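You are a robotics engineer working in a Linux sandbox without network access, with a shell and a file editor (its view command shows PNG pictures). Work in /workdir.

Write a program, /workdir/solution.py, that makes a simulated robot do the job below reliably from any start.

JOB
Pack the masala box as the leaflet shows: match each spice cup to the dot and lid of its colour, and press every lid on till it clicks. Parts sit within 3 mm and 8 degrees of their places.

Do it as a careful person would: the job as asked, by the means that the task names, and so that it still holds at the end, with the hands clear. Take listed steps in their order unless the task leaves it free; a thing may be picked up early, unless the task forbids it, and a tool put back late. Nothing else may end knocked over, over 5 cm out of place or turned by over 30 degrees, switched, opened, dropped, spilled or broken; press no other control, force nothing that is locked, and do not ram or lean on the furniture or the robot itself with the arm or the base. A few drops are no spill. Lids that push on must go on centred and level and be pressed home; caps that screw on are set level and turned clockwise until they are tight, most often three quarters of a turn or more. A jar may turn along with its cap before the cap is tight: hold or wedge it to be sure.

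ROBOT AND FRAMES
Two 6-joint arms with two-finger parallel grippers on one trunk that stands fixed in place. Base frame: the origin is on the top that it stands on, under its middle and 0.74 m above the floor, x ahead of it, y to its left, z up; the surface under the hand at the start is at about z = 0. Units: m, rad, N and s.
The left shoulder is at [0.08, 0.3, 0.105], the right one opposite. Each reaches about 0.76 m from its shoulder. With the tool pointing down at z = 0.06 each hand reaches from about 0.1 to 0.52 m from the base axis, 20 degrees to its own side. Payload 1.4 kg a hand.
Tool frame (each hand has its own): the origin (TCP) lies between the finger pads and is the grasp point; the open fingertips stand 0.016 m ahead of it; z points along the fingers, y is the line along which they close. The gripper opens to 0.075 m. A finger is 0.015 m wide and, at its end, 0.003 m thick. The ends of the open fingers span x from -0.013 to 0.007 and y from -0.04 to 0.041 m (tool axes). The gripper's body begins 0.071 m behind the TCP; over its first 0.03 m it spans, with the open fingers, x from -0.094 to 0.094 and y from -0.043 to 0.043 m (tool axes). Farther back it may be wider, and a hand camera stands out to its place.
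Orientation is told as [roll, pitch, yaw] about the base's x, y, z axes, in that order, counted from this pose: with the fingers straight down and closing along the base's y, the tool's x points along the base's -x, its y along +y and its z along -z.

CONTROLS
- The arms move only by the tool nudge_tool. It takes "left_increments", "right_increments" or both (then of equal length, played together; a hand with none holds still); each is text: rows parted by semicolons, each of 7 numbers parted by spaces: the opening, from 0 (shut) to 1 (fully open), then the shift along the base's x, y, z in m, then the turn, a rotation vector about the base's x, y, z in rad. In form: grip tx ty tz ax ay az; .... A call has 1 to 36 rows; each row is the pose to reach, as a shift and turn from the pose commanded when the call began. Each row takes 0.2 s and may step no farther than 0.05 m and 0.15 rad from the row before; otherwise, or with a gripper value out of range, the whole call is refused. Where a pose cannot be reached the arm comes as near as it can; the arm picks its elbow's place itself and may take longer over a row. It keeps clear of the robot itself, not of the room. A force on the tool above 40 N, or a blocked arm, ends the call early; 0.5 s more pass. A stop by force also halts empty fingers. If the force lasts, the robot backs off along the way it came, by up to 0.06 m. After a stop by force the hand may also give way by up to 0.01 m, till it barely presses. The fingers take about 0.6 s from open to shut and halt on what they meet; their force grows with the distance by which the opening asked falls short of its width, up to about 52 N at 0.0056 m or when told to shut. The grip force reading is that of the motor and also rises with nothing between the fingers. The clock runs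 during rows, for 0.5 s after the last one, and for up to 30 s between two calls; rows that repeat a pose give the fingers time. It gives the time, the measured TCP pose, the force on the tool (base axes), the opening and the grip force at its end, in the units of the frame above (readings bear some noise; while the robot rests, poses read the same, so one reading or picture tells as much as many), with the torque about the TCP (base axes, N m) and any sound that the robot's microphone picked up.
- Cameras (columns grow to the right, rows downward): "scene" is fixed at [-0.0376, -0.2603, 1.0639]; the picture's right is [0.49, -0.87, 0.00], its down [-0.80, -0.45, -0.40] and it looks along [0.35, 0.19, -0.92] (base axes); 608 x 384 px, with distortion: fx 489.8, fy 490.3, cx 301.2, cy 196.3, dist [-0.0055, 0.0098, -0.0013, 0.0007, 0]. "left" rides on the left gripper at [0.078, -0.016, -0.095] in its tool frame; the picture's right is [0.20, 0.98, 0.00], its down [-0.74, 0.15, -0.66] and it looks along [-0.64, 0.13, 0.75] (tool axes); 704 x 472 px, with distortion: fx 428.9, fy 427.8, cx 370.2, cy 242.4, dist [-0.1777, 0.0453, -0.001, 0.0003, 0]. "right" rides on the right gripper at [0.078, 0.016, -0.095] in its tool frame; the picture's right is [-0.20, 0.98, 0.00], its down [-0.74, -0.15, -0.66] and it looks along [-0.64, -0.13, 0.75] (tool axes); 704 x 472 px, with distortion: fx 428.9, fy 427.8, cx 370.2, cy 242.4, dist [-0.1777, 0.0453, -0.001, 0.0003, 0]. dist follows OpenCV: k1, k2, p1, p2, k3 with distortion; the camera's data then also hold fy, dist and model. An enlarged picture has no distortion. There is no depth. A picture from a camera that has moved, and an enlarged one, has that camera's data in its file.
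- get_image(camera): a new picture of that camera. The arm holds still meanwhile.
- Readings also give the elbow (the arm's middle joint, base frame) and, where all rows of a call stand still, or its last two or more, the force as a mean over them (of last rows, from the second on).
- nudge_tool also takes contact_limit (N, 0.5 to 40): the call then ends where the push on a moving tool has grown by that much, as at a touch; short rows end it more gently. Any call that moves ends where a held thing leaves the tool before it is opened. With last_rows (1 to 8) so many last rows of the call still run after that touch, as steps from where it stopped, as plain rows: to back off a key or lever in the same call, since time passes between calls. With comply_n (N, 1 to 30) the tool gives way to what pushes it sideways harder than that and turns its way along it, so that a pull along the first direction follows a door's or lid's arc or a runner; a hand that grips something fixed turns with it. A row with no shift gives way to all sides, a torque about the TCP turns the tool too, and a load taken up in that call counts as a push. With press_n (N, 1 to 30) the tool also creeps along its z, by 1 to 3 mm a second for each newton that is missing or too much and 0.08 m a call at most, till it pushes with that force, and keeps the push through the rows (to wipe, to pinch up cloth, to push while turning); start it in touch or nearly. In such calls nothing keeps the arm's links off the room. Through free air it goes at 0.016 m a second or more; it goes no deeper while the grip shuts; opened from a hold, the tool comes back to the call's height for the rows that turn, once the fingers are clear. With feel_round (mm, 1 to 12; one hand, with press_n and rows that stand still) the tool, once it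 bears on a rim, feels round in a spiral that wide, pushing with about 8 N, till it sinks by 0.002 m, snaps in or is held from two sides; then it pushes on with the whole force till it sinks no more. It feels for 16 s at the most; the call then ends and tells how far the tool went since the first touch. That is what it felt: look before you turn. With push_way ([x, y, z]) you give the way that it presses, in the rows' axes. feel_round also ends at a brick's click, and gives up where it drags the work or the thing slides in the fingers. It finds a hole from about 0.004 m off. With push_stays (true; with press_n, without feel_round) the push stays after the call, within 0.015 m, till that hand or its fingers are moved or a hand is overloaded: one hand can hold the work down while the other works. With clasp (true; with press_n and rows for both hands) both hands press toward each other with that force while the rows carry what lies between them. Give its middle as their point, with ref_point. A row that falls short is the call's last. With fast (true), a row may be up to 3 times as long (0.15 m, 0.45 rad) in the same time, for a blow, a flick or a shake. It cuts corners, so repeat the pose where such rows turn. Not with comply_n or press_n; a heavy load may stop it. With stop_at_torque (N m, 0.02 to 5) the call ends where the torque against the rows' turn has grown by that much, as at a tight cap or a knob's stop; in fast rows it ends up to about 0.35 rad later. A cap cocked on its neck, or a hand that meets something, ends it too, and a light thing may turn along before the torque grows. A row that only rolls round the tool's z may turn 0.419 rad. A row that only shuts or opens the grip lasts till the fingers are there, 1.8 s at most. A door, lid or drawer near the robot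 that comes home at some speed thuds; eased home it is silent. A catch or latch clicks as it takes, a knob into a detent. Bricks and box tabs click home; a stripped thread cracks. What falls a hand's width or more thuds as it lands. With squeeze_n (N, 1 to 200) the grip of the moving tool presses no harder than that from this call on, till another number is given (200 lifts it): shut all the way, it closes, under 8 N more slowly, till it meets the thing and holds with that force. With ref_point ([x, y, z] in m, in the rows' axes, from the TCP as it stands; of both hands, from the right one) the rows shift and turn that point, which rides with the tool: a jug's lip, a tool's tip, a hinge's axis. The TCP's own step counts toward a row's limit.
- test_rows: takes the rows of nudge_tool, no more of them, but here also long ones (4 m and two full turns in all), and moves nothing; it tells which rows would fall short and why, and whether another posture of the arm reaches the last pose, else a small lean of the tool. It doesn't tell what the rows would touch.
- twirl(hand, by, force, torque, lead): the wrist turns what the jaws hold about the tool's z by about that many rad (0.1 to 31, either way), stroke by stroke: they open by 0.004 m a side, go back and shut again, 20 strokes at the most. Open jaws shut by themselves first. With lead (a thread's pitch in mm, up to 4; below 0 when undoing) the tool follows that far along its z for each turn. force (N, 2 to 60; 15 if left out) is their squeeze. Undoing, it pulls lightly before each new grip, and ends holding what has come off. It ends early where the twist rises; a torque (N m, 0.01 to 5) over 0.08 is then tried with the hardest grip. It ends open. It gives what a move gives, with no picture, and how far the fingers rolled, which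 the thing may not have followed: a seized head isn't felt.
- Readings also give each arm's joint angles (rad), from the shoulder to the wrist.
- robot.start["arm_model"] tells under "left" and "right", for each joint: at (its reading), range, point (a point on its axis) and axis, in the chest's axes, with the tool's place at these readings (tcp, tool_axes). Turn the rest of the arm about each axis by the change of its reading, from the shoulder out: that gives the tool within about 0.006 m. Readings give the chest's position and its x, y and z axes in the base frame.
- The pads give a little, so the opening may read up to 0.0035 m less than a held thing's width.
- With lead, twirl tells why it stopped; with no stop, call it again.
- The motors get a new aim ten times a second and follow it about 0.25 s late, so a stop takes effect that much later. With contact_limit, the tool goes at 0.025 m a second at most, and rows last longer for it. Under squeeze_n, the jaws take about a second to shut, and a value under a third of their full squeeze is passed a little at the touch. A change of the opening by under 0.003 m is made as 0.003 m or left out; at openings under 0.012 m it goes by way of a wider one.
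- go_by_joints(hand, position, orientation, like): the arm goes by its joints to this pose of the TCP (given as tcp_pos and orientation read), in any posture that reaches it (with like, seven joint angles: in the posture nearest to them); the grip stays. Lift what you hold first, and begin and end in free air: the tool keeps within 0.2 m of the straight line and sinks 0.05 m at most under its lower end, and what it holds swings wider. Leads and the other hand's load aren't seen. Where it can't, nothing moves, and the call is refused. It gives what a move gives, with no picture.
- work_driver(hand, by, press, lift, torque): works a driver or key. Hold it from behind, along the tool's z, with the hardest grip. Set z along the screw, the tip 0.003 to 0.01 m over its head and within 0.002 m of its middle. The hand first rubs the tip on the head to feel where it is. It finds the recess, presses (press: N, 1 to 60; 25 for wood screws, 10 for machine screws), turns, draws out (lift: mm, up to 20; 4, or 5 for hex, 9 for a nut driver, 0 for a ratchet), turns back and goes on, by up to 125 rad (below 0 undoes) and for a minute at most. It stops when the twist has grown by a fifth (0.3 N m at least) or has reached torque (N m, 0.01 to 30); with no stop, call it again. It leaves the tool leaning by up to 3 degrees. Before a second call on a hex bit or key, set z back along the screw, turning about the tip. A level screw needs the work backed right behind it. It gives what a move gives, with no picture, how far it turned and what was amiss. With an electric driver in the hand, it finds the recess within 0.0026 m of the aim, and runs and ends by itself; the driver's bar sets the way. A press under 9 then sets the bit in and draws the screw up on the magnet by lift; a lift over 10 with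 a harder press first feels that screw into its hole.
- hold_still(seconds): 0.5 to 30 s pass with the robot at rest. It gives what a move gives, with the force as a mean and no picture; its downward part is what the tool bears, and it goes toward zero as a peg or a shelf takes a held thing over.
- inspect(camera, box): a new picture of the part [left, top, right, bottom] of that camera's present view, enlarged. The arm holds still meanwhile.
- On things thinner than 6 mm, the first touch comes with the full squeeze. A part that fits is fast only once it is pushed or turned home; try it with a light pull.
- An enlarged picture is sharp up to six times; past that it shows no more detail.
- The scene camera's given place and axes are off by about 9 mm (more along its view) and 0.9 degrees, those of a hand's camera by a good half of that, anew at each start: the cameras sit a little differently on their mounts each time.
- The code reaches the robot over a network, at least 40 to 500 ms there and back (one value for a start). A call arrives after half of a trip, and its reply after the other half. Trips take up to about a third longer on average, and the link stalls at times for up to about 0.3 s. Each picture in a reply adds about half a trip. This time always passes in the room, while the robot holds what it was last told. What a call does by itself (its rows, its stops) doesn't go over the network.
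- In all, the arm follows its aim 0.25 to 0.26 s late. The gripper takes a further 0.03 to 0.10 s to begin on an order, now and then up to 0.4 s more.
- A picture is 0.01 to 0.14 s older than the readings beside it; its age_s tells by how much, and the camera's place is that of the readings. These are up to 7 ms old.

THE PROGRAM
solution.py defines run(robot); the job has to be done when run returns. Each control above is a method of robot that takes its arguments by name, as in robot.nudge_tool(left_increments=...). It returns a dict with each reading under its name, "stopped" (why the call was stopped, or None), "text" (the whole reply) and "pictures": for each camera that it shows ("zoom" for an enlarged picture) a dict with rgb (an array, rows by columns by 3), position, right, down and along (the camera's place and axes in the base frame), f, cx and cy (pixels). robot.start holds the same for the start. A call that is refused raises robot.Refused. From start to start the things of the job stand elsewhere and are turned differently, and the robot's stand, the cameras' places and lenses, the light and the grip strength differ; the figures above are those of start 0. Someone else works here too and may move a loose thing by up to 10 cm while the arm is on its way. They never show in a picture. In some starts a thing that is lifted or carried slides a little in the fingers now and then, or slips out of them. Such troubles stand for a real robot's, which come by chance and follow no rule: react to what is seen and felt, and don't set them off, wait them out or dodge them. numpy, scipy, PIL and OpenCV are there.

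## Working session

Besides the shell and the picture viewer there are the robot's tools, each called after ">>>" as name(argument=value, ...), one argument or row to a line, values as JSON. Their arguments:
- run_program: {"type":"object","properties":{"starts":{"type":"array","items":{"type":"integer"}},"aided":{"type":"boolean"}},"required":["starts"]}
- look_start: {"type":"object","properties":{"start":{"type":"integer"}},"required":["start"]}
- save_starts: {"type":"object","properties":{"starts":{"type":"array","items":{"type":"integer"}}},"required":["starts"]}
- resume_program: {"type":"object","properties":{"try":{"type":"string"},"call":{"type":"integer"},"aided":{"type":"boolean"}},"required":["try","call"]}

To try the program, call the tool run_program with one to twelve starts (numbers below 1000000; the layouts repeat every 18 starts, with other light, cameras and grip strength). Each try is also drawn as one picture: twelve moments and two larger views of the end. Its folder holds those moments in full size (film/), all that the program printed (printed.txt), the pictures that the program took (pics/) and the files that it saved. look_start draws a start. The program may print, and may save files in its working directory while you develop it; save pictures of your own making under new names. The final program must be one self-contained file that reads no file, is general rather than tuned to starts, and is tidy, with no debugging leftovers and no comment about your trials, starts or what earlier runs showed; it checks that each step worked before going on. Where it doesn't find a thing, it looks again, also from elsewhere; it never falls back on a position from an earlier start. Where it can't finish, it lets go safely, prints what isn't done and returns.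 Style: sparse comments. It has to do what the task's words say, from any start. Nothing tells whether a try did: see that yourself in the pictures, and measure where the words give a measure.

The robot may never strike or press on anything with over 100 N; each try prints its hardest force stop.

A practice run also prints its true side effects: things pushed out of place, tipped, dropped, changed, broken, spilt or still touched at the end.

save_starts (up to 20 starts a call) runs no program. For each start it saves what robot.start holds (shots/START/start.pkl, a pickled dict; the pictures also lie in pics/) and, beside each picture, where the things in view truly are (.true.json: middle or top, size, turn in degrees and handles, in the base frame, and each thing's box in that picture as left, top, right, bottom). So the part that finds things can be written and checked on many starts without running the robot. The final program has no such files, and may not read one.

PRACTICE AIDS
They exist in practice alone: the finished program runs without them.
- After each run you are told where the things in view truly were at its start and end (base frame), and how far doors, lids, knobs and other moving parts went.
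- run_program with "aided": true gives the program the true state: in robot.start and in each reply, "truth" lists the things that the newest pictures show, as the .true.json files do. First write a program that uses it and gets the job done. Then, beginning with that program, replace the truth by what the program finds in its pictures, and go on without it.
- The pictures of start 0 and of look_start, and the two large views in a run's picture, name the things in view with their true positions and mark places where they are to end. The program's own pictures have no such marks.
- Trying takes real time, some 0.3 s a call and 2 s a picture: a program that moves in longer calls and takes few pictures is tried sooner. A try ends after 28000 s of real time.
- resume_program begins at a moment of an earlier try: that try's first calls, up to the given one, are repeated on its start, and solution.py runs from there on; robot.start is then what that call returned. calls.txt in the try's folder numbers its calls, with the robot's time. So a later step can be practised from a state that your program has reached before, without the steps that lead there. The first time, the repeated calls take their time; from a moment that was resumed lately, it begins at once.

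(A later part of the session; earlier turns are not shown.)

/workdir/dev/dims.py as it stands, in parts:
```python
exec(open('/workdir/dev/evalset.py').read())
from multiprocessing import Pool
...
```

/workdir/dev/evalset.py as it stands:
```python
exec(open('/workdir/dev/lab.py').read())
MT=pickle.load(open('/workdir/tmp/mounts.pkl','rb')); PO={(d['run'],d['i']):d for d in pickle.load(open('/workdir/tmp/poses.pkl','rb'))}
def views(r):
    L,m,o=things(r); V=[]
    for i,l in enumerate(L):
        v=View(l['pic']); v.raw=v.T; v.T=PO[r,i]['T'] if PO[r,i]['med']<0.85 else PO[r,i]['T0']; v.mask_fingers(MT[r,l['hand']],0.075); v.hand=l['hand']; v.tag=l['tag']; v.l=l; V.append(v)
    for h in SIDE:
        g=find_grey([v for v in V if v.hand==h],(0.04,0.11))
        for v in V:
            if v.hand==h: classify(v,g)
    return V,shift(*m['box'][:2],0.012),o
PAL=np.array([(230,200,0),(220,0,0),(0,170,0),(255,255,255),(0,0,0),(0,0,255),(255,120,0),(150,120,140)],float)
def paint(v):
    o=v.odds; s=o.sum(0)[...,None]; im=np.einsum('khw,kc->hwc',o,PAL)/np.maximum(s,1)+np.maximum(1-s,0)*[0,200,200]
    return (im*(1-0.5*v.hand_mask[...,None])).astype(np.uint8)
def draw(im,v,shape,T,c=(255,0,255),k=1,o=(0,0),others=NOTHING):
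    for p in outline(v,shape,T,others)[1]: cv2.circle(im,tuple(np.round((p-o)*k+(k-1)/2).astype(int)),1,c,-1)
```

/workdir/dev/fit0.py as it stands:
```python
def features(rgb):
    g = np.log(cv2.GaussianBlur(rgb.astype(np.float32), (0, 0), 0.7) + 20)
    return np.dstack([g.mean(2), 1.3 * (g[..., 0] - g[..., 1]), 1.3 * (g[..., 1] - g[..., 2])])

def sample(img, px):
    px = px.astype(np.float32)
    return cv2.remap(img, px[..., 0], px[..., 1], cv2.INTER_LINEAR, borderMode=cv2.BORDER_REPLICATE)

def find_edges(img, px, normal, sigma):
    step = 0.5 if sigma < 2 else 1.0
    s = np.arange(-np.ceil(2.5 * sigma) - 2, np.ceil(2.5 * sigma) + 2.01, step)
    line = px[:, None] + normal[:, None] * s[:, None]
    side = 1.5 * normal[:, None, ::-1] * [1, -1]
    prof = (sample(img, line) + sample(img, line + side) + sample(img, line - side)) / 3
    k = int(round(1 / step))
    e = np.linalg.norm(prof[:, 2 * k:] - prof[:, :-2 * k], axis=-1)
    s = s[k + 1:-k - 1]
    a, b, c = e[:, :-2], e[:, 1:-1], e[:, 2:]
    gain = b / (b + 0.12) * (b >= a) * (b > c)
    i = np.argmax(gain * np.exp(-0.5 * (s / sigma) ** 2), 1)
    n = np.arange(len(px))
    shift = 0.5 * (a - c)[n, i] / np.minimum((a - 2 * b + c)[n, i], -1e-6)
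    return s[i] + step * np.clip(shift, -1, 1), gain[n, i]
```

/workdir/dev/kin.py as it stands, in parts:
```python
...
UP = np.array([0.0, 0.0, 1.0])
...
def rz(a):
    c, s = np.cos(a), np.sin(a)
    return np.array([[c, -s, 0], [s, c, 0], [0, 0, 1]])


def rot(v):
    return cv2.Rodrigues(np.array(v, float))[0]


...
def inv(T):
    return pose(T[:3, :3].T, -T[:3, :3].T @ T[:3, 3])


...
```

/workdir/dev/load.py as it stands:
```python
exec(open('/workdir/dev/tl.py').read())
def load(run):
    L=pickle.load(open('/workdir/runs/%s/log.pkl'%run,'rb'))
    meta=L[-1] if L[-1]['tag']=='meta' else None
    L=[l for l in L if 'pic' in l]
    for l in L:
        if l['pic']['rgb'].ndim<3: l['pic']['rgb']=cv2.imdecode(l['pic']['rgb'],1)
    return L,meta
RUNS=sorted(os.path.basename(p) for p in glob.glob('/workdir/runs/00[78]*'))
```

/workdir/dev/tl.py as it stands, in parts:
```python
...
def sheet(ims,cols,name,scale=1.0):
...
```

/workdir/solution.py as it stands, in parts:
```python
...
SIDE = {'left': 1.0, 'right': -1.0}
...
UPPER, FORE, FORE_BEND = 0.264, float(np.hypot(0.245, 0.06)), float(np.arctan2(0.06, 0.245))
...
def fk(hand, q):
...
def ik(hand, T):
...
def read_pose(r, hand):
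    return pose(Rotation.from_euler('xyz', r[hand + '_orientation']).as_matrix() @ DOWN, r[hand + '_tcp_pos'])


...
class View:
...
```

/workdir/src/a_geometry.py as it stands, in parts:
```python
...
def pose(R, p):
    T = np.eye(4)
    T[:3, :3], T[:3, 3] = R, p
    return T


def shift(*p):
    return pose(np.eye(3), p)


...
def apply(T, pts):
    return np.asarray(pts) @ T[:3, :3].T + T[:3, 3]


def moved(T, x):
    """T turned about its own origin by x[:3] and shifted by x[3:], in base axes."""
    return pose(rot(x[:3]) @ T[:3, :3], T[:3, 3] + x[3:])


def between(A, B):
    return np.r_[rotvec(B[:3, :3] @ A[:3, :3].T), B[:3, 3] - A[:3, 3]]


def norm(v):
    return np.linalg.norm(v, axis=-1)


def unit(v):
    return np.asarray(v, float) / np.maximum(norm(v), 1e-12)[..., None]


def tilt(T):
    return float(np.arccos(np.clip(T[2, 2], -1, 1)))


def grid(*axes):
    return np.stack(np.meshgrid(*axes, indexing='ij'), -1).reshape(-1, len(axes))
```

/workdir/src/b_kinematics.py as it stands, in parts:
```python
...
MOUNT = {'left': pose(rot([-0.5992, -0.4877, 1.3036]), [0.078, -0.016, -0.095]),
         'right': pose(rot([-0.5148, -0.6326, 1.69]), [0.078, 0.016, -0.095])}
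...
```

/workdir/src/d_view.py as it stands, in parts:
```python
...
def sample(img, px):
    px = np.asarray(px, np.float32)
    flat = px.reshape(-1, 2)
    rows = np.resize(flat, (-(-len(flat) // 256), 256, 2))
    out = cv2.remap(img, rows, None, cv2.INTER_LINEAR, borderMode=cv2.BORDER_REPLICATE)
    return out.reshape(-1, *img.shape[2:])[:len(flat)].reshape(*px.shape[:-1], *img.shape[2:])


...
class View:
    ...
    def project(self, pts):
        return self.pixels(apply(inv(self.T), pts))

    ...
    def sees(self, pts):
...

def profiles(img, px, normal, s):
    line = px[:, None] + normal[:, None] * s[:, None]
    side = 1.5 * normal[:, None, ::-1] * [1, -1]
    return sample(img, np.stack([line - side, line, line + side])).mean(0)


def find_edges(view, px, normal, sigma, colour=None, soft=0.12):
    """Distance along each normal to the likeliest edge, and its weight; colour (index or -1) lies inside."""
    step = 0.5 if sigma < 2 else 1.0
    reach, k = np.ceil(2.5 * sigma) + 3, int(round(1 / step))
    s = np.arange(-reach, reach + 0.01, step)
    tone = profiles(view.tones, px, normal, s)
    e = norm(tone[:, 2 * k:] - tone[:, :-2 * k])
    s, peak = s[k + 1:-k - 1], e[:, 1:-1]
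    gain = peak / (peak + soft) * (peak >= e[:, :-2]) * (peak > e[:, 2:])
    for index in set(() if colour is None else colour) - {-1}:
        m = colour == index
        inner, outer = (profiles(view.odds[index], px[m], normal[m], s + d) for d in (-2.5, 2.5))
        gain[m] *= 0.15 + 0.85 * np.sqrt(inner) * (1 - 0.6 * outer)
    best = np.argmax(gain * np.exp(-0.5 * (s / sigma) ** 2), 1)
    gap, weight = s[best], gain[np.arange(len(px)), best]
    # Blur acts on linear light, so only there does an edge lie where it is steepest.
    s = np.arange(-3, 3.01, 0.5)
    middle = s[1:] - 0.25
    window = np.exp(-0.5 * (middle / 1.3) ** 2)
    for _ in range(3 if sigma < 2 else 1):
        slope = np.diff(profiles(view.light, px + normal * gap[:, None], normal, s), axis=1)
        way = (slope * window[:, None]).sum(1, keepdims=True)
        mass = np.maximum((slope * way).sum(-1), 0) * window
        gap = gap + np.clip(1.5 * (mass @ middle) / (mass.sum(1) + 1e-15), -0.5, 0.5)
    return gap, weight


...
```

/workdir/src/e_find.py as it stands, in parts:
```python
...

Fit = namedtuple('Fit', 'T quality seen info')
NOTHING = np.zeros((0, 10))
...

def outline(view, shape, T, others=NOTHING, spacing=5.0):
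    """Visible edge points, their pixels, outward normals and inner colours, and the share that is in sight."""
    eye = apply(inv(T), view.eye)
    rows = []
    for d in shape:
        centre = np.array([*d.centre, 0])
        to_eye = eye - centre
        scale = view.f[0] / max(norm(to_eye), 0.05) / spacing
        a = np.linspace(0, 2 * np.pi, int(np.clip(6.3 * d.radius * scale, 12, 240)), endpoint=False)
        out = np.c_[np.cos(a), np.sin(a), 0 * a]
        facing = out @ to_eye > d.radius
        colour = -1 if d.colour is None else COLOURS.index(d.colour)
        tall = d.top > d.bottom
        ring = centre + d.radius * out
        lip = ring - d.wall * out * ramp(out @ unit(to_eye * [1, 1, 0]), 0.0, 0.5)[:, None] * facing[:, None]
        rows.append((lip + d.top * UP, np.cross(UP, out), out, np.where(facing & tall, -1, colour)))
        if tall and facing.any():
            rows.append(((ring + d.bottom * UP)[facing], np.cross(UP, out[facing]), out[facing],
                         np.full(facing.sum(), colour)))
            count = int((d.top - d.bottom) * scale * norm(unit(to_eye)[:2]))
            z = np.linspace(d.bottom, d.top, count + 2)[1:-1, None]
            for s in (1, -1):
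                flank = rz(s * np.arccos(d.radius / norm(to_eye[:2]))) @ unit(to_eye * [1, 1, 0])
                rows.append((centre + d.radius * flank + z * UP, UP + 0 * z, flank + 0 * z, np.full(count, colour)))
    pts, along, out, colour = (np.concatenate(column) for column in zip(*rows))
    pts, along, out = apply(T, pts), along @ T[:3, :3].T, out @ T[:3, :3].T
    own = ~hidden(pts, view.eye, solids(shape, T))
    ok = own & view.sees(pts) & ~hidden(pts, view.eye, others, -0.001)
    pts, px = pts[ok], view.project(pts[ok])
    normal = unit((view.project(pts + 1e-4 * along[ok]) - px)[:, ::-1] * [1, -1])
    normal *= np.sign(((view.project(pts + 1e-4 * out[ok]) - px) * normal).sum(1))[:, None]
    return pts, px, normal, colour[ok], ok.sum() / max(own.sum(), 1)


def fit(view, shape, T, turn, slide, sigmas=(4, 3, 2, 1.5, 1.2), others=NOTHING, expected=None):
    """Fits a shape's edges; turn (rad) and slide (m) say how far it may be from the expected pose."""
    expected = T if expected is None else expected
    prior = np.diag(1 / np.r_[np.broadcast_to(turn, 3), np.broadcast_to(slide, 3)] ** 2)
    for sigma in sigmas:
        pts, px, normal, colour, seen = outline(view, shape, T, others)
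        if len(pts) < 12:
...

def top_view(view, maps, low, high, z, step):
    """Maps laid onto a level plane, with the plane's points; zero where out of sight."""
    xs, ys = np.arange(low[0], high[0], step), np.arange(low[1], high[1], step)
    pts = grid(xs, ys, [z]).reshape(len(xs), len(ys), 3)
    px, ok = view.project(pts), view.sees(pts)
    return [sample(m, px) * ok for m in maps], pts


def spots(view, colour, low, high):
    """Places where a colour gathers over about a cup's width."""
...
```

```bash
cd /workdir; cat > src/c_parts.py <<'E'
# ---------------------------------------------------------------- the parts

COLOURS = ['yellow', 'red', 'green', 'white', 'black', 'blue', 'orange']
SEATS = {c: 0.063 * np.array([np.cos(a), np.sin(a), 0]) + [0, 0, 0.004]
         for c, a in zip(COLOURS[1:], np.radians([-90, -30, 30, 90, 150, 210]))}
SEATS['yellow'] = np.array([0, 0, 0.004])
HOLDER = np.array([0, -0.122, 0.028])
BOARD = 0.012

# All measures are from a part's foot. A Drum is an upright cylinder; a Ring is a circular edge, of which the
# 'far' half, the 'near' half or 'all' shows; with a top, it is the pair of a cylinder's flanks.
Drum = namedtuple('Drum', 'radius bottom top hollow centre', defaults=(False, (0.0, 0.0)))
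Ring = namedtuple('Ring', 'radius z half colour trust top centre', defaults=(None, 1.0, None, (0.0, 0.0)))
Shape = namedtuple('Shape', 'drums rings')


def shape_of(kind, colour=None):
    if kind == 'cup':
        return Shape([Drum(0.026, 0, 0.036, True)],
                     [Ring(0.02575, 0.036, 'far', colour), Ring(0.025, 0.036, 'near'),
                      Ring(0.0255, 0.002, 'near', colour, 0.3), Ring(0.026, 0.004, 'all', colour, 1.0, 0.035),
                      Ring(0.0245, 0.021, 'far', None, 0.05)])
    if kind == 'lid':
        return Shape([Drum(0.029, 0, 0.0092), Drum(0.007, 0.0092, 0.026)],
                     [Ring(0.0291, 0.0092, 'far', colour), Ring(0.0292, 0.0092, 'near'),
                      Ring(0.0289, -0.0005, 'near', colour, 0.5), Ring(0.029, 0, 'all', colour, 1.0, 0.009),
                      Ring(0.0062, 0.026, 'all', None, 0.2), Ring(0.0066, 0.0093, 'near', None, 0.3),
                      Ring(0.007, 0.01, 'all', None, 0.5, 0.025)])
    if kind == 'cover':
        return Shape([Drum(0.105, 0, 0.011), Drum(0.1026, 0.011, 0.0357), Drum(0.0125, 0.0357, 0.06)],
                     [Ring(0.088, 0.0357, 'all'), Ring(0.0995, 0.0357, 'near'), Ring(0.1, 0.0352, 'far')])
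    if kind == 'spoon':
        return Shape([Drum(0.011, 0, 0.022), Drum(0.004, 0.022, 0.062), Drum(0.0125, 0.062, 0.094)], [])
    return Shape([Drum(0.1, 0, 0.04, True), Drum(0.008, 0, HOLDER[2], False, HOLDER[:2])],
                 [Ring(0.0995, 0.04, 'far', None, 0.5), Ring(0.0985, 0.0396, 'near', None, 0.2)]
                 + [Ring(0.0199, 0.004, 'all', c, 1.0, None, SEATS[c][:2]) for c in COLOURS])


def solids(shape, T):
    """Rows of origin, axis, radius, bottom, top, hollow."""
    return np.array([[*apply(T, [*d.centre, 0]), *T[:3, 2], d.radius, d.bottom, d.top, d.hollow] for d in shape.drums])


def hidden(pts, eye, S, grow):
    """Which points the solids hide from the eye."""
    rel, d = pts[:, None] - S[:, :3], eye - pts
    pz, dz = (rel * S[:, 3:6]).sum(-1), d @ S[:, 3:6].T + 1e-12
    a = np.maximum((d * d).sum(-1)[:, None] - dz ** 2, 1e-12)
    b = (rel * d[:, None]).sum(-1) - pz * dz
    disc = b * b - a * ((rel * rel).sum(-1) - pz ** 2 - (S[:, 6] + grow) ** 2)
    root = np.sqrt(np.maximum(disc, 0))
    t0, t1 = (-b - root) / a, (-b + root) / a
    u0, u1 = (S[:, 7] - grow - pz) / dz, (S[:, 8] + grow - pz) / dz
    lo, hi = np.maximum(np.minimum(u0, u1), 0), np.minimum(np.maximum(u0, u1), 1)
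    wall = ((t0 > lo) & (t0 < hi)) | ((t1 > lo) & (t1 < hi))
    return ((disc > 0) & np.where(S[:, 9] > 0, wall, np.maximum(t0, lo) < np.minimum(t1, hi))).any(1)


E
python3 - <<'E'
p='src/e_find.py'; s=open(p).read()
a=s.index('def outline'); b=s.index('def top_view')
s=s[:a]+'''def outline(view, shape, T, others=NOTHING, spacing=5.0):
    """A shape's edge points that are in sight, with their pixels, outward normals and inner colours."""
    eye = apply(inv(T), view.eye)
    rows = []
    for ring in shape.rings:
        centre = np.array([*ring.centre, ring.z])
        to_eye = eye - centre
        density = view.f[0] / max(norm(to_eye), 0.05) / spacing
        if ring.top is None:
            a = np.linspace(0, 2 * np.pi, int(np.clip(6.3 * ring.radius * density, 12, 240)), endpoint=False)
            out = np.c_[np.cos(a), np.sin(a), 0 * a]
            if ring.half != 'all':
                out = out[(out @ to_eye > ring.radius) == (ring.half == 'near')]
            pts, along = centre + ring.radius * out, np.cross(UP, out)
        else:
            tall, off = ring.top - ring.z, norm(to_eye[:2])
            count = int(tall * density * off / norm(to_eye)) if off > ring.radius else 0
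            turn = np.arccos(min(1.0, ring.radius / max(off, 1e-9)))
            out = np.repeat([rz(s * turn) @ unit(to_eye * [1, 1, 0]) for s in (1, -1)], count, 0)
            along = UP + 0 * out
            pts = centre + ring.radius * out + np.tile(np.linspace(0, tall, count + 2)[1:-1], 2)[:, None] * UP
        colour = -1 if ring.colour is None else COLOURS.index(ring.colour)
        rows.append((pts, along, out, np.full(len(pts), colour), np.full(len(pts), ring.trust)))
    pts, along, out, colour, trust = (np.concatenate(column) for column in zip(*rows))
    pts, along, out = apply(T, pts), along @ T[:3, :3].T, out @ T[:3, :3].T
    own = ~hidden(pts, view.eye, solids(shape, T), -0.0012)
    ok = own & view.sees(pts) & ~hidden(pts, view.eye, others, 0.001)
    pts, px = pts[ok], view.project(pts[ok])
    normal = unit((view.project(pts + 1e-4 * along[ok]) - px)[:, ::-1] * [1, -1])
    normal *= np.sign(((view.project(pts + 1e-4 * out[ok]) - px) * normal).sum(1))[:, None]
    return Outline(pts, px, normal, colour[ok], trust[ok], ok.sum() / max(own.sum(), 1))


def fit(view, shape, T, turn, slide, sigmas=(4, 3, 2, 1.5, 1.2), others=NOTHING, expected=None):
    """Fits a shape's edges; turn (rad) and slide (m) say how far it may be from the expected pose."""
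    expected = T if expected is None else expected
    prior = np.diag(1 / np.r_[np.broadcast_to(turn, 3), np.broadcast_to(slide, 3)] ** 2)
    for sigma in sigmas:
        line = outline(view, shape, T, others)
        if len(line.pts) < 12:
            return Fit(T)
        gap, weight = find_edges(view, line.px, line.normal, sigma, line.colour)
        G = ((view.project(line.pts + 1e-5 * np.eye(3)[:, None]) - line.px) * line.normal).sum(-1).T / 1e-5
        J, x, off = np.c_[np.cross(line.pts - T[:3, 3], G), G], np.zeros(6), between(expected, T)
        for _ in range(5):
            w = line.trust * weight / (1 + ((gap - J @ x) / (0.5 * sigma)) ** 2) / sigma ** 2
            info = J.T @ (J * w[:, None])
            x = np.linalg.solve(info + prior, J.T @ (w * gap) - prior @ off)
        T = moved(T, x)
    support = weight * np.exp(-((gap - J @ x) / (1.5 / line.trust ** 0.25)) ** 2)
    proof = (support - 0.3).sum() * norm(T[:3, 3] - view.eye) / view.f[0] / 0.03
    return Fit(T, float(np.average(support, weights=line.trust)), line.seen, float(proof), info)


def slide_match(view, shape, T, reach, others=NOTHING):
    """Slides a shape across the picture, at its own height, to where its colours fit best."""
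    line = outline(view, shape, T, others, 7.0)
    count = (line.colour >= 0).sum()
    if count < 8:
        return 0.0, T
    mid, step = line.pts.mean(0), max(0.0025, reach / 8)
    moves = grid(*[np.arange(-reach, reach + 1e-6, step)] * 2, [0])
    slid = (view.project(mid + moves) - view.project(mid))[:, None]
    across = line.normal * step * view.f[0] / norm(mid - view.eye)
    score = 0
    for index in set(line.colour) - {-1}:
        m = line.colour == index
        inner, outer = (sample(view.odds[index], line.px[m] + slid + s * across[m]) for s in (-1, 1))
        score = score + (inner - outer).sum(1) / count
    return float(score.max()), shift(*moves[score.argmax()]) @ T


def match(view, kind, colour, p, reach=0.02, others=NOTHING):
    """The best pose of a cup or lid that shows near p, standing or leaning."""
    shape = shape_of(kind, colour)
    half = shape.drums[0].top / 2
    leans = [np.eye(3)] + [rot(0.37 * np.array([np.cos(a), np.sin(a), 0])) for a in np.arange(8) * np.pi / 4]
    ray = np.asarray(p) - view.eye
    p = view.eye + ray * (BOARD + half - view.eye[2]) / ray[2]
    tries = [slide_match(view, shape, pose(R, p) @ shift(0, 0, -half), reach, others) for R in leans]
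    tries = tries[:1] + sorted(tries[1:], key=lambda t: -t[0])[:2]
    fits = [fit(view, shape, T, 0.15, (0.01, 0.01, 0.003), others=others) for score, T in tries if score > 0.12]
    return max(fits, key=lambda f: f.proof - 0.1 * tilt(f.T), default=Fit(shift(*p)))


'''+s[b:]
s=s.replace("Fit = namedtuple('Fit', 'T quality seen info')","Outline = namedtuple('Outline', 'pts px normal colour trust seen')\nFit = namedtuple('Fit', 'T quality seen proof info', defaults=(0.0, 0.0, 0.0, None))")
open(p,'w').write(s)
p='dev/evalset.py'; s=open(p).read()
s=s.replace("def views(r):","P2={(d[0],d[1]):d for d in pickle.load(open('/workdir/tmp/poses2.pkl','rb'))}\ndef views(r):").replace("v.T=PO[r,i]['T'] if PO[r,i]['med']<0.85 else PO[r,i]['T0'];","v.good=P2[r,i][3]<0.6 and P2[r,i][4]>=3; v.T=P2[r,i][2] if P2[r,i][3]<0.7 else PO[r,i]['T0'];")
open(p,'w').write(s)
E
cat > dev/ev1.py <<'E'
exec(open('/workdir/dev/evalset.py').read())
import time
from multiprocessing import Pool
def one(r):
    cv2.setNumThreads(1)
    V,B,o=views(r); R=[]
    for i,v in enumerate(V):
        if v.tag=='box': continue
        for c in COLOURS:
            for p in spots(v,c,B[:2,3]+[-0.32,-0.55],B[:2,3]+[0.2,0.55]):
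                if norm(p[:2]-B[:2,3])<0.115 or norm(p-v.eye)>0.5: continue
                F={k:match(v,k,c,p,others=solids(shape_of('box'),B)) for k in ('cup','lid')}
                for k,f in F.items():
                    if f.quality==0: continue
                    k2={'cup':'lid','lid':'cup'}[k]
                    t=o[k,c]; e=apply(f.T,[0,0,t['size'][2]/2])-t['centre']; t2=o[k2,c]
                    cls='true' if norm(e)<0.02 else 'kind' if norm(f.T[:2,3]-t2['centre'][:2])<0.03 else 'false'
                    R.append((r,i,v.tag[:4],k,c,cls,f.quality,f.seen,norm(p-v.eye),e,np.degrees(tilt(f.T))-t['tilt'],f.T,v.good,f.proof,F[k2].proof))
    return R
R=sum(Pool(2).map(one,RUNS),[]); pickle.dump(R,open('/workdir/tmp/det.pkl','wb'))
for k in ('cup','lid'):
  for c in COLOURS:
    s=''
    for cls in ('true','kind','false'):
        q=np.array([(x[6],x[13],x[14]) for x in R if x[3:6]==(k,c,cls) and x[7]>0.6]).reshape(-1,3); pc=[5,50] if cls=='true' else [90,100]
        if cls!='true': q=q[q[:,1]>q[:,2]]
        s+=' | %s %3d q%s p%s'%(cls,len(q),*[np.percentile(q[:,j],pc).round(2) if len(q) else '' for j in (0,1)])
    T=[x for x in R if x[3:6]==(k,c,'true') and x[7]>0.8 and x[8]<0.3 and x[12]]
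    if T: print(k,c[:3],s,'| err',len(T),(np.percentile([norm(x[9]) for x in T],[50,90])*1e3).round(1),np.percentile([abs(x[10]) for x in T],[50,90]).round(1))
E
time python3 dev/ev1.py
```

```text
cup yel  | true  42 q[0.62 0.7 ] p[0.51 0.74] | kind   0 q p | false   0 q p | err 6 [0.8 1. ] [0.5 2. ]
cup red  | true  49 q[0.62 0.72] p[0.41 0.79] | kind   0 q p | false   1 q[0.6 0.6] p[0.61 0.61] | err 9 [0.5 2.7] [0.7 2.1]
cup gre  | true  51 q[0.53 0.65] p[0.3  0.63] | kind   0 q p | false   1 q[0.58 0.58] p[0.6 0.6] | err 12 [0.7 1.8] [0.5 4.8]
cup whi  | true  50 q[0.5  0.65] p[0.36 0.64] | kind   0 q p | false 230 q[0.36 0.67] p[0.01 0.67] | err 12 [0.5 0.8] [0.3 1.4]
cup bla  | true  38 q[0.42 0.62] p[0.23 0.54] | kind   0 q p | false  53 q[0.44 0.59] p[0.25 0.38] | err 11 [0.9 2.2] [1.6 9.5]
cup blu  | true  59 q[0.38 0.68] p[0.09 0.67] | kind   0 q p | false   3 q[0.65 0.65] p[0.6 0.6] | err 7 [2.4 6.4] [ 5.6 12.6]
cup ora  | true  71 q[0.28 0.65] p[-0.04  0.68] | kind   0 q p | false  28 q[0.4  0.57] p[0.24 0.49] | err 16 [1.2 5.9] [1.7 8.4]
lid yel  | true  33 q[0.67 0.73] p[0.57 0.9 ] | kind   0 q p | false   0 q p | err 12 [0.4 0.9] [0.2 1.6]
lid red  | true  51 q[0.65 0.72] p[0.67 0.89] | kind   0 q p | false   1 q[0.69 0.69] p[0.84 0.84] | err 12 [0.5 1.1] [0.3 0.6]
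lid gre  | true  28 q[0.63 0.72] p[0.57 0.84] | kind   4 q[0.64 0.66] p[0.47 0.49] | false   1 q[0.59 0.59] p[0.5 0.5] | err 3 [0.8 0.9] [0.2 0.6]
lid whi  | true  31 q[0.53 0.71] p[0.37 0.75] | kind   1 q[0.17 0.17] p[-0.32 -0.32] | false  84 q[0.32 0.63] p[-0.04  0.55] | err 2 [0.2 0.3] [0.3 0.4]
lid bla  | true  30 q[0.5  0.62] p[0.39 0.62] | kind  12 q[0.66 0.67] p[0.57 0.58] | false  61 q[0.37 0.41] p[0.07 0.29] | err 12 [1.3 2.2] [0.8 1.3]
lid blu  | true  44 q[0.57 0.69] p[0.52 0.83] | kind   4 q[0.65 0.66] p[0.44 0.45] | false  15 q[0.62 0.64] p[0.43 0.58] | err 10 [1.5 4. ] [0.9 6.9]
lid ora  | true  36 q[0.6  0.68] p[0.59 0.82] | kind   4 q[0.49 0.51] p[0.31 0.36] | false  43 q[0.56 0.64] p[0.42 0.66] | err 8 [0.7 1.6] [0.4 0.6]
real	1m12.720s
user	1m58.560s
sys	0m1.505s
```

```bash
cd /workdir; cat > dev/ev2.py <<'E'
exec(open('/workdir/dev/evalset.py').read())
R=pickle.load(open('/workdir/tmp/det.pkl','rb'))
T=sorted([x for x in R if x[5]=='true' and x[7]>0.8 and x[8]<0.3 and x[12]],key=lambda x:-norm(x[9])-0.0005*abs(x[10]))[:12]
T+=sorted([x for x in R if x[5]=='kind' and x[7]>0.6 and x[13]>x[14]],key=lambda x:-x[13])[:12:2]
T+=sorted([x for x in R if x[5]=='false' and x[7]>0.6],key=lambda x:-x[13])[:24:2]
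ims={}
for r in RUNS:
  if any(x[0]==r for x in T):
    V=views(r)[0]
    for j,x in enumerate(T):
      if x[0]!=r: continue
      v=V[x[1]]; c=v.project(apply(x[11],[0,0,0.018])).astype(int); o=np.clip(c-75,0,[704-150,472-150])
      im=cv2.resize(v.rgb[o[1]:o[1]+150,o[0]:o[0]+150],None,fx=2,fy=2,interpolation=cv2.INTER_CUBIC); draw(im,v,shape_of(x[3],x[4]),x[11],k=2,o=o)
      cv2.putText(im,'%s %s %.2f %.2f/%.2f %.0f'%(x[3],x[5],x[6],x[13],x[14],x[10]),(5,15),0,0.5,(255,255,0),1); cv2.putText(im,'%s %d %s'%(r[4:],x[1],(x[9]*1e3).round(0)),(5,290),0,0.5,(255,255,0),1); ims[j]=im
sheet([ims[j] for j in sorted(ims)],6,'m')
E
python3 dev/ev2.py
```

```text
(no output)
```

View /workdir/tmp/m.png

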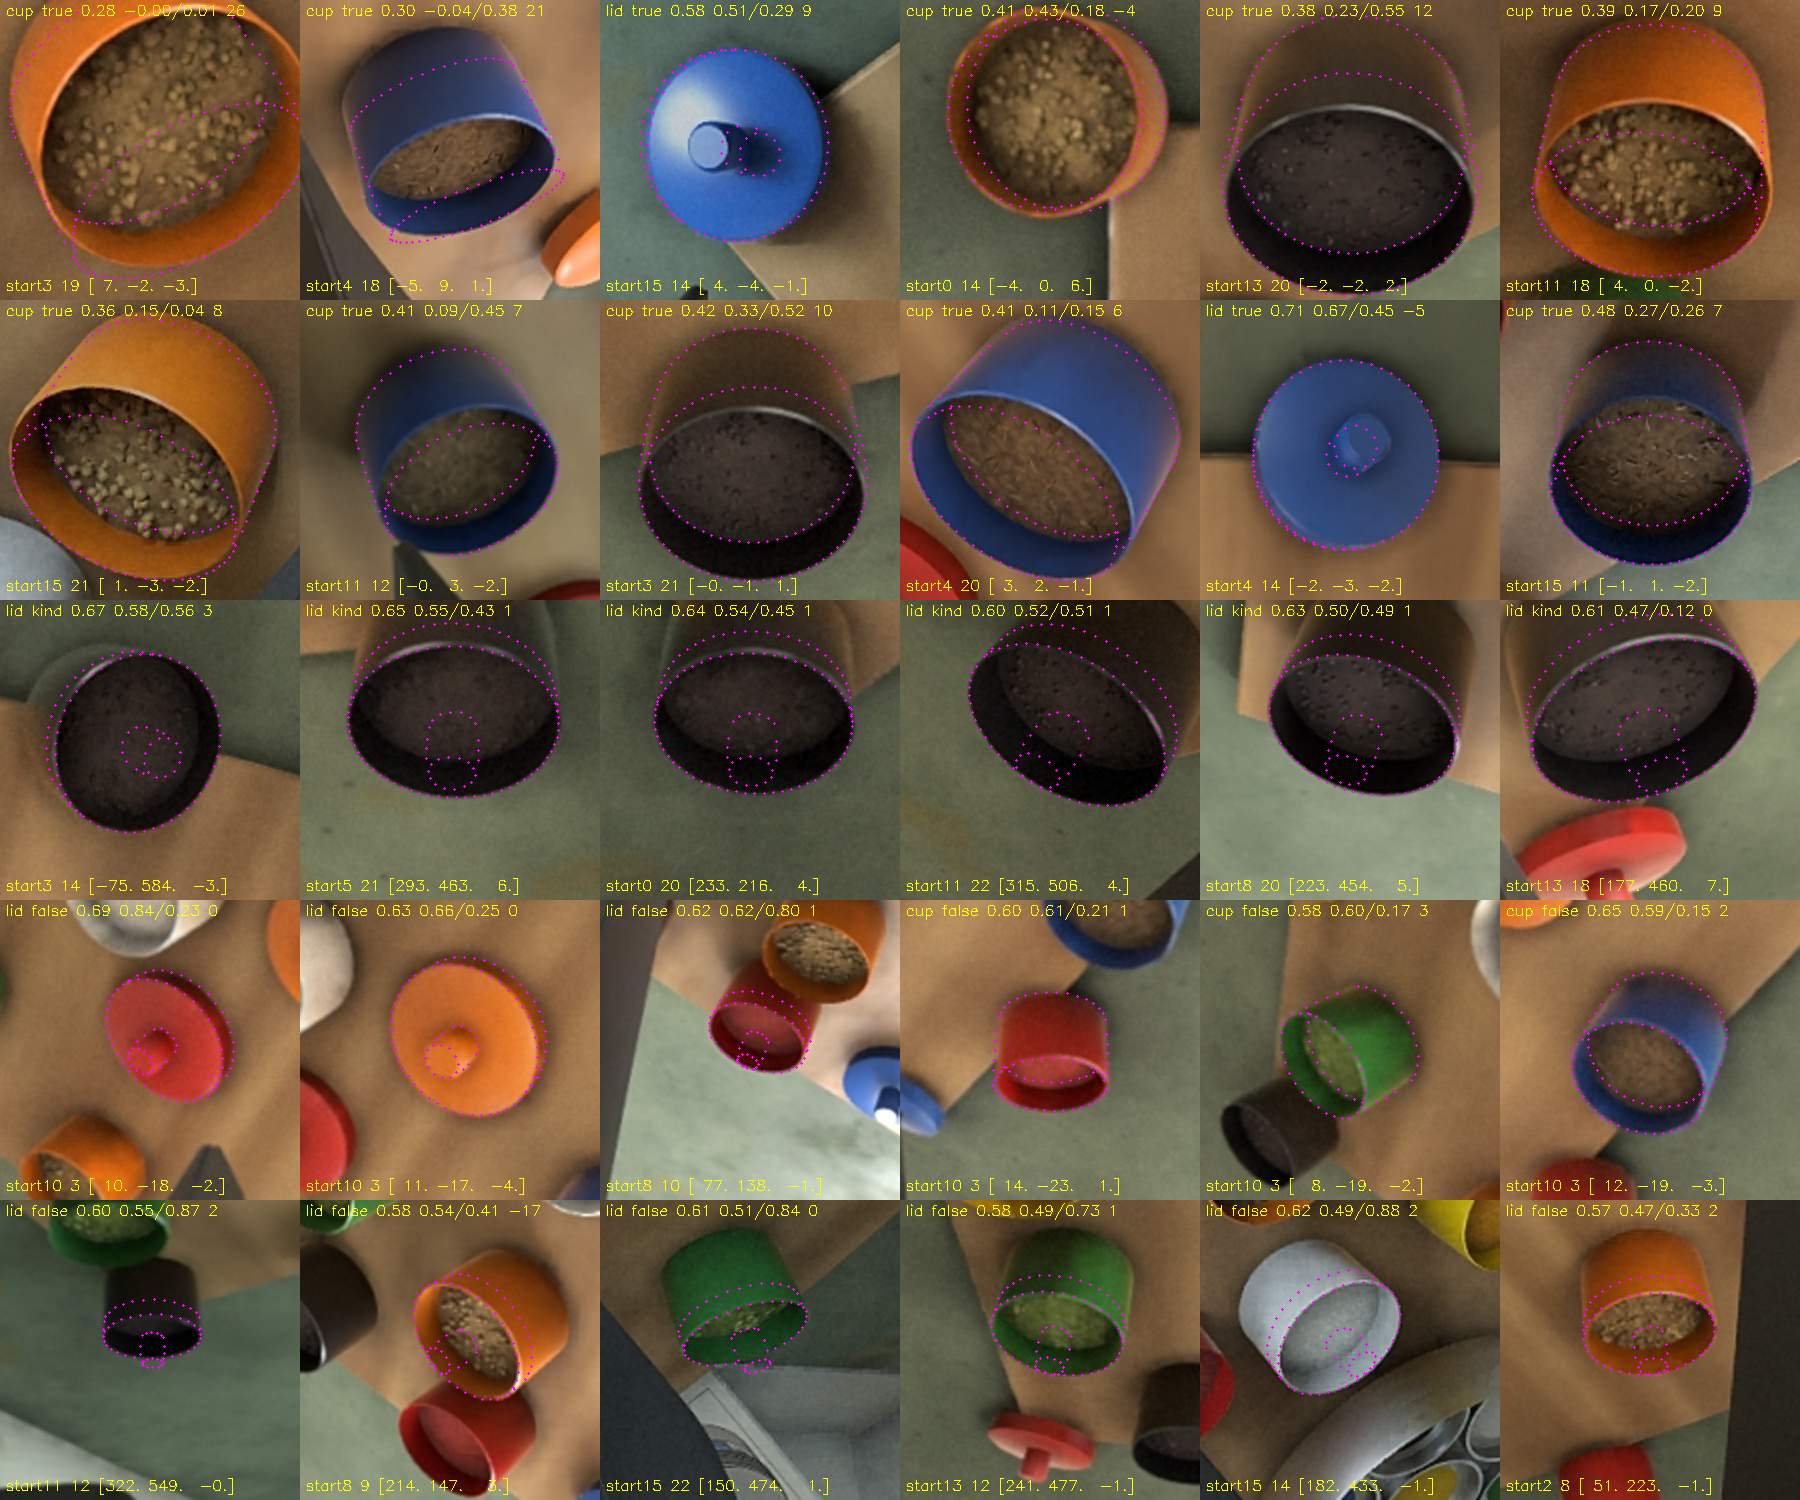

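```bash
cd /workdir; python3 - <<'E'
p='src/e_find.py'; s=open(p).read()
a=s.index('def slide_match'); b=s.index('def top_view')
s=s[:a]+'''def slide_match(view, shape, T, reach, others=NOTHING):
    """Slides a shape across the picture, at its own height, to where its colours and edges fit best."""
    line = outline(view, shape, T, others, 8.0)
    if len(line.pts) < 10:
        return 0.0, T
    mid, step = line.pts.mean(0), max(0.002, reach / 10)
    moves = grid(*[np.arange(-reach, reach + 1e-6, step)] * 2, [0])
    px = line.px + (view.project(mid + moves) - view.project(mid))[:, None]
    across = line.normal * max(1.5, 0.7 * step * view.f[0] / norm(mid - view.eye))
    change = norm(sample(view.tones, px + across) - sample(view.tones, px - across))
    score = change / (change + 0.3)
    for index in set(line.colour) - {-1}:
        m = line.colour == index
        inner, outer = (sample(view.odds[index], px[:, m] + s * 1.5 * across[m]) for s in (-1, 1))
        score[:, m] = 0.5 * score[:, m] * (1 + inner) + 0.5 * (inner - outer)
    score = np.average(score, 1, np.sqrt(line.trust))
    return float(score.max()), shift(*moves[score.argmax()]) @ T


def match(view, kind, colour, p, reach=0.025, others=NOTHING, guess=None):
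    """The best pose of a cup or lid that shows near p, standing or leaning."""
    shape = shape_of(kind, colour)
    half = shift(0, 0, shape.drums[0].top / 2)
    ray = unit(np.asarray(p) - view.eye)
    p = view.eye + ray * (BOARD + half[2, 3] - view.eye[2]) / ray[2]

    def refine(T):
        return fit(view, shape, T, 0.15, (0.01, 0.01, 0.003), others=others)

    def merit(f):
        return f.proof - 0.1 * tilt(f.T) if f.seen else -9

    leans = [np.eye(3)] + [rot(0.37 * np.array([np.cos(a), np.sin(a), 0])) for a in np.arange(8) * np.pi / 4]
    tries = [slide_match(view, shape, pose(R, p) @ inv(half), reach, others) for R in leans]
    tries = tries[:1] + sorted(tries[1:], key=lambda t: -t[0])[:2]
    if guess is not None:
        tries.append(slide_match(view, shape, guess, 0.006, others))
    best = max([refine(T) for score, T in tries if score > 0.3], key=merit, default=Fit(shift(*p)))
    if best.quality > 0.3:
        nod = unit(np.cross(UP, ray))
        again = [moved(best.T @ half, np.r_[a * nod, 0, 0, 0]) @ inv(half) for a in (-0.16, 0.16)]
        best = max([best] + [refine(slide_match(view, shape, T, 0.004, others)[1]) for T in again], key=merit)
    return best


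'''+s[b:]
open(p,'w').write(s)
p='src/d_view.py'; s=open(p).read()
s=s.replace("def profiles(img, px, normal, s):","def profiles(img, px, normal, s, breadth=1.5):").replace("side = 1.5 * normal[:, None, ::-1]","side = breadth * normal[:, None, ::-1]").replace("tone = profiles(view.tones, px, normal, s)","tone = profiles(view.tones, px, normal, s, 2.5)")
open(p,'w').write(s)
E
time python3 dev/ev1.py
```

```text
cup yel  | true  42 q[0.61 0.7 ] p[0.52 0.76] | kind   0 q p | false   0 q p | err 6 [0.6 1. ] [0.3 1.1]
cup red  | true  49 q[0.62 0.72] p[0.4 0.8] | kind   0 q p | false   1 q[0.61 0.61] p[0.63 0.63] | err 9 [0.7 2.7] [0.6 2.2]
cup gre  | true  52 q[0.56 0.65] p[0.36 0.64] | kind   0 q p | false   0 q p | err 11 [0.9 2.1] [0.6 1.8]
cup whi  | true  50 q[0.5  0.65] p[0.36 0.64] | kind   0 q p | false 134 q[0.41 0.67] p[0.09 0.67] | err 12 [0.5 0.8] [0.3 1.5]
cup bla  | true  38 q[0.59 0.62] p[0.42 0.55] | kind   0 q p | false  52 q[0.46 0.61] p[0.26 0.39] | err 11 [0.7 1. ] [1.7 2.1]
cup blu  | true  60 q[0.55 0.7 ] p[0.28 0.71] | kind   0 q p | false   3 q[0.66 0.66] p[0.65 0.66] | err 7 [0.7 1. ] [0.4 0.5]
cup ora  | true  72 q[0.58 0.67] p[0.43 0.72] | kind   0 q p | false  35 q[0.38 0.59] p[0.22 0.55] | err 16 [0.4 2.5] [1.3 2. ]
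lid yel  | true  33 q[0.67 0.73] p[0.57 0.9 ] | kind   0 q p | false   0 q p | err 12 [0.3 0.9] [0.3 1.1]
lid red  | true  52 q[0.64 0.72] p[0.64 0.89] | kind   0 q p | false   1 q[0.69 0.69] p[0.83 0.83] | err 12 [0.5 1.1] [0.3 0.6]
lid gre  | true  28 q[0.64 0.72] p[0.57 0.82] | kind   2 q[0.58 0.58] p[0.44 0.46] | false   1 q[0.73 0.73] p[0.8 0.8] | err 3 [0.9 1.1] [0.2 0.7]
lid whi  | true  30 q[0.53 0.71] p[0.31 0.75] | kind   0 q p | false  70 q[0.34 0.66] p[0.07 0.71] | err 2 [0.2 0.3] [0.3 0.4]
lid bla  | true  30 q[0.5  0.62] p[0.39 0.62] | kind   8 q[0.66 0.68] p[0.57 0.59] | false  43 q[0.38 0.41] p[0.15 0.45] | err 12 [1.9 3. ] [0.9 1.6]
lid blu  | true  44 q[0.6  0.69] p[0.58 0.84] | kind   2 q[0.64 0.64] p[0.53 0.54] | false   4 q[0.62 0.64] p[0.5  0.59] | err 11 [1.4 3.4] [0.7 1.3]
lid ora  | true  35 q[0.6  0.67] p[0.62 0.82] | kind   0 q p | false  15 q[0.53 0.65] p[0.26 0.69] | err 8 [0.7 1.3] [0.4 0.7]
real	1m49.314s
user	3m1.198s
sys	0m1.516s
```

```bash
cd /workdir
cat > dev/arm1.py <<'E'
exec(open('/workdir/dev/evalset.py').read())
D=[]
for r in RUNS:
    L,m=load(r)
    for h in SIDE:
        d=[]
        for i,l in enumerate(L):
            p=P2[r,i]
            if l['hand']==h and p[3]<0.55 and p[4]>=2:
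                C=np.linalg.inv(p[5]+np.eye(6)*1e2)*4+np.diag(np.r_[[0.001]*3,[0.0004]*3]**2); W=np.linalg.cholesky(np.linalg.inv(C)).T
                d.append(dict(pic=ik(h,View(l['pic']).T@inv(MOUNT[h])),tcp=ik(h,read_pose(l['r'],h)),jt=np.delete(l['r'][h+'_joint angles'],2),T=p[2],W=W,tag=l['tag'],i=i))
        D.append((r,h,MT[r,h],d))
pickle.dump(D,open('/workdir/tmp/arm.pkl','wb'))
for h in SIDE:
    A=[x for r,hh,X,d in D if hh==h for x in d]
    for a,b in (('pic','tcp'),('jt','tcp'),('pic','jt')):
        e=np.array([x[a]-x[b] for x in A])*1e3; print(h,a,b,e.mean(0).round(1),e.std(0).round(1))
E
python3 dev/arm1.py; cat > dev/arm2.py <<'E'
exec(open('/workdir/dev/lab.py').read())
D=pickle.load(open('/workdir/tmp/arm.pkl','rb'))
def levers(h,q):
    a1=q[1]; a2=a1+q[2]-np.pi/2; a3=a2+q[3]-np.pi/2
    l1=UPPER*np.sin(a1); l2=0.245*np.cos(a2)+0.06*np.sin(a2); l3=-0.15*np.sin(a3)
    return np.array([0,1.3*l1+l2+0.7*l3,l2+0.7*l3,0.7*l3,0.1*np.sin(q[4]-np.pi/2),0])
def cam(h,q,X,x,mode):
    q2=q+x[:6]
    if 's' in mode: q2=q2+levers(h,q)*x[18:24]
    if 'k' in mode: q2=q2+(q-[0,0.5,1.3,1.3,1.57,0])*x[24:30]
    T=fk(h,q2)
    if 'b' in mode: Bp=shift(0.06,0.3*SIDE[h],0); T=Bp@pose(rot(x[12:15]),x[15:18])@inv(Bp)@T
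    if 'h' in mode: T=T@pose(rot(x[6:9]),x[9:12])
    return T@X
SP=np.r_[[0.03]*6,[0.02]*3,[0.005]*3,[0.01]*3,[0.005]*3,[0.1]*6,[0.02]*6]
for src,mode in [('pic',''),('tcp',''),('jt',''),('pic','h'),('tcp','h'),('jt','h'),('tcp','s'),('tcp','b'),('tcp','k'),('tcp','hs'),('tcp','hb'),('tcp','hk'),('tcp','hsbk')]:
    out={h:[] for h in SIDE}; xs=[]
    for r,h,X,d in D:
        def err(x): return np.concatenate([o['W']@between(cam(h,o[src],X,x,mode),o['T']) for o in d]+[x/SP])
        s=least_squares(err,np.zeros(30),x_scale=0.01,loss='soft_l1',f_scale=2,max_nfev=15); out[h].append(s.fun[:-30]); xs.append(s.x)
    print(src,mode,[round(float(np.median(abs(np.concatenate(out[h])))/0.675),2) for h in SIDE])
    if mode in('h','hsbk') and src=='tcp': print((np.mean(xs,0)*1e3).round(1).reshape(-1,6)); print((np.std(xs,0)*1e3).round(1).reshape(-1,6))
E
time python3 dev/arm2.py
```

```text
left pic tcp [-0.6 -1.   8.  -7.5 -0.2 -0.6] [4.9 3.8 8.3 6.2 0.9 5. ]
left jt tcp [-0.1 -0.1  0.4 -0.3 -0.1  0. ] [0.8 1.1 1.7 1.1 0.8 1.1]
left pic jt [-0.6 -0.9  7.6 -7.2 -0.1 -0.6] [5.2 3.9 8.3 6.  0.9 5.1]
right pic tcp [-0.7 -1.1  0.1  0.8 -0.  -1.1] [4.4 5.2 6.6 2.7 1.5 4.3]
right jt tcp [ 0.  -0.   0.3 -0.3  0.1 -0.1] [0.8 0.9 1.4 1.  0.9 1. ]
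right pic jt [-0.7 -1.  -0.2  1.1 -0.1 -1. ] [4.4 5.2 6.6 2.6 1.5 4.5]
pic  [2.46, 1.96]
tcp  [2.38, 1.97]
jt  [2.37, 2.06]
pic h [2.03, 1.53]
tcp h [2.0, 1.58]
[[ 4.1  6.3  5.4 -0.2 19.9  5.3]
 [ 1.7  2.8 -0.4 -0.7  0.4 -4.8]
 [ 0.   0.   0.   0.   0.   0. ]
 [ 0.   0.   0.   0.   0.   0. ]
 [ 0.   0.   0.   0.   0.   0. ]]
[[14.8 19.9 18.1 22.  21.7 20.3]
 [ 4.3  5.8  8.3  1.6  1.   6.7]
 [ 0.   0.   0.   0.   0.   0. ]
 [ 0.   0.   0.   0.   0.   0. ]
 [ 0.   0.   0.   0.   0.   0. ]]
jt h [2.0, 1.58]
tcp s [1.77, 1.68]
tcp b [1.05, 0.87]
tcp k [1.59, 1.56]
tcp hs [1.57, 1.28]
tcp hb [0.79, 0.66]
tcp hk [1.49, 1.23]
tcp hsbk [0.59, 0.5]
[[  2.5   3.1   1.    7.8  13.1   5.9]
 [  1.    0.5  -0.7  -0.3   0.   -2.7]
 [  0.2 -12.8   0.1   3.8   0.1  -1.5]
 [ -0.    8.7  16.   43.6 -24.7  -0. ]
 [  1.4  -1.6  -2.4  -7.5 -10.4  -0.9]]
[[ 7.8  7.3  6.9 32.4 23.4 17.4]
 [ 1.5  1.6  7.4  0.4  0.5  1.9]
 [ 4.1  6.   0.9  8.6  2.   1.7]
 [ 0.  12.2 27.7 37.4 11.8  0. ]
 [ 3.2  5.3  1.8  9.5  5.3  1. ]]
real	0m58.590s
user	0m58.700s
sys	0m0.052s
```

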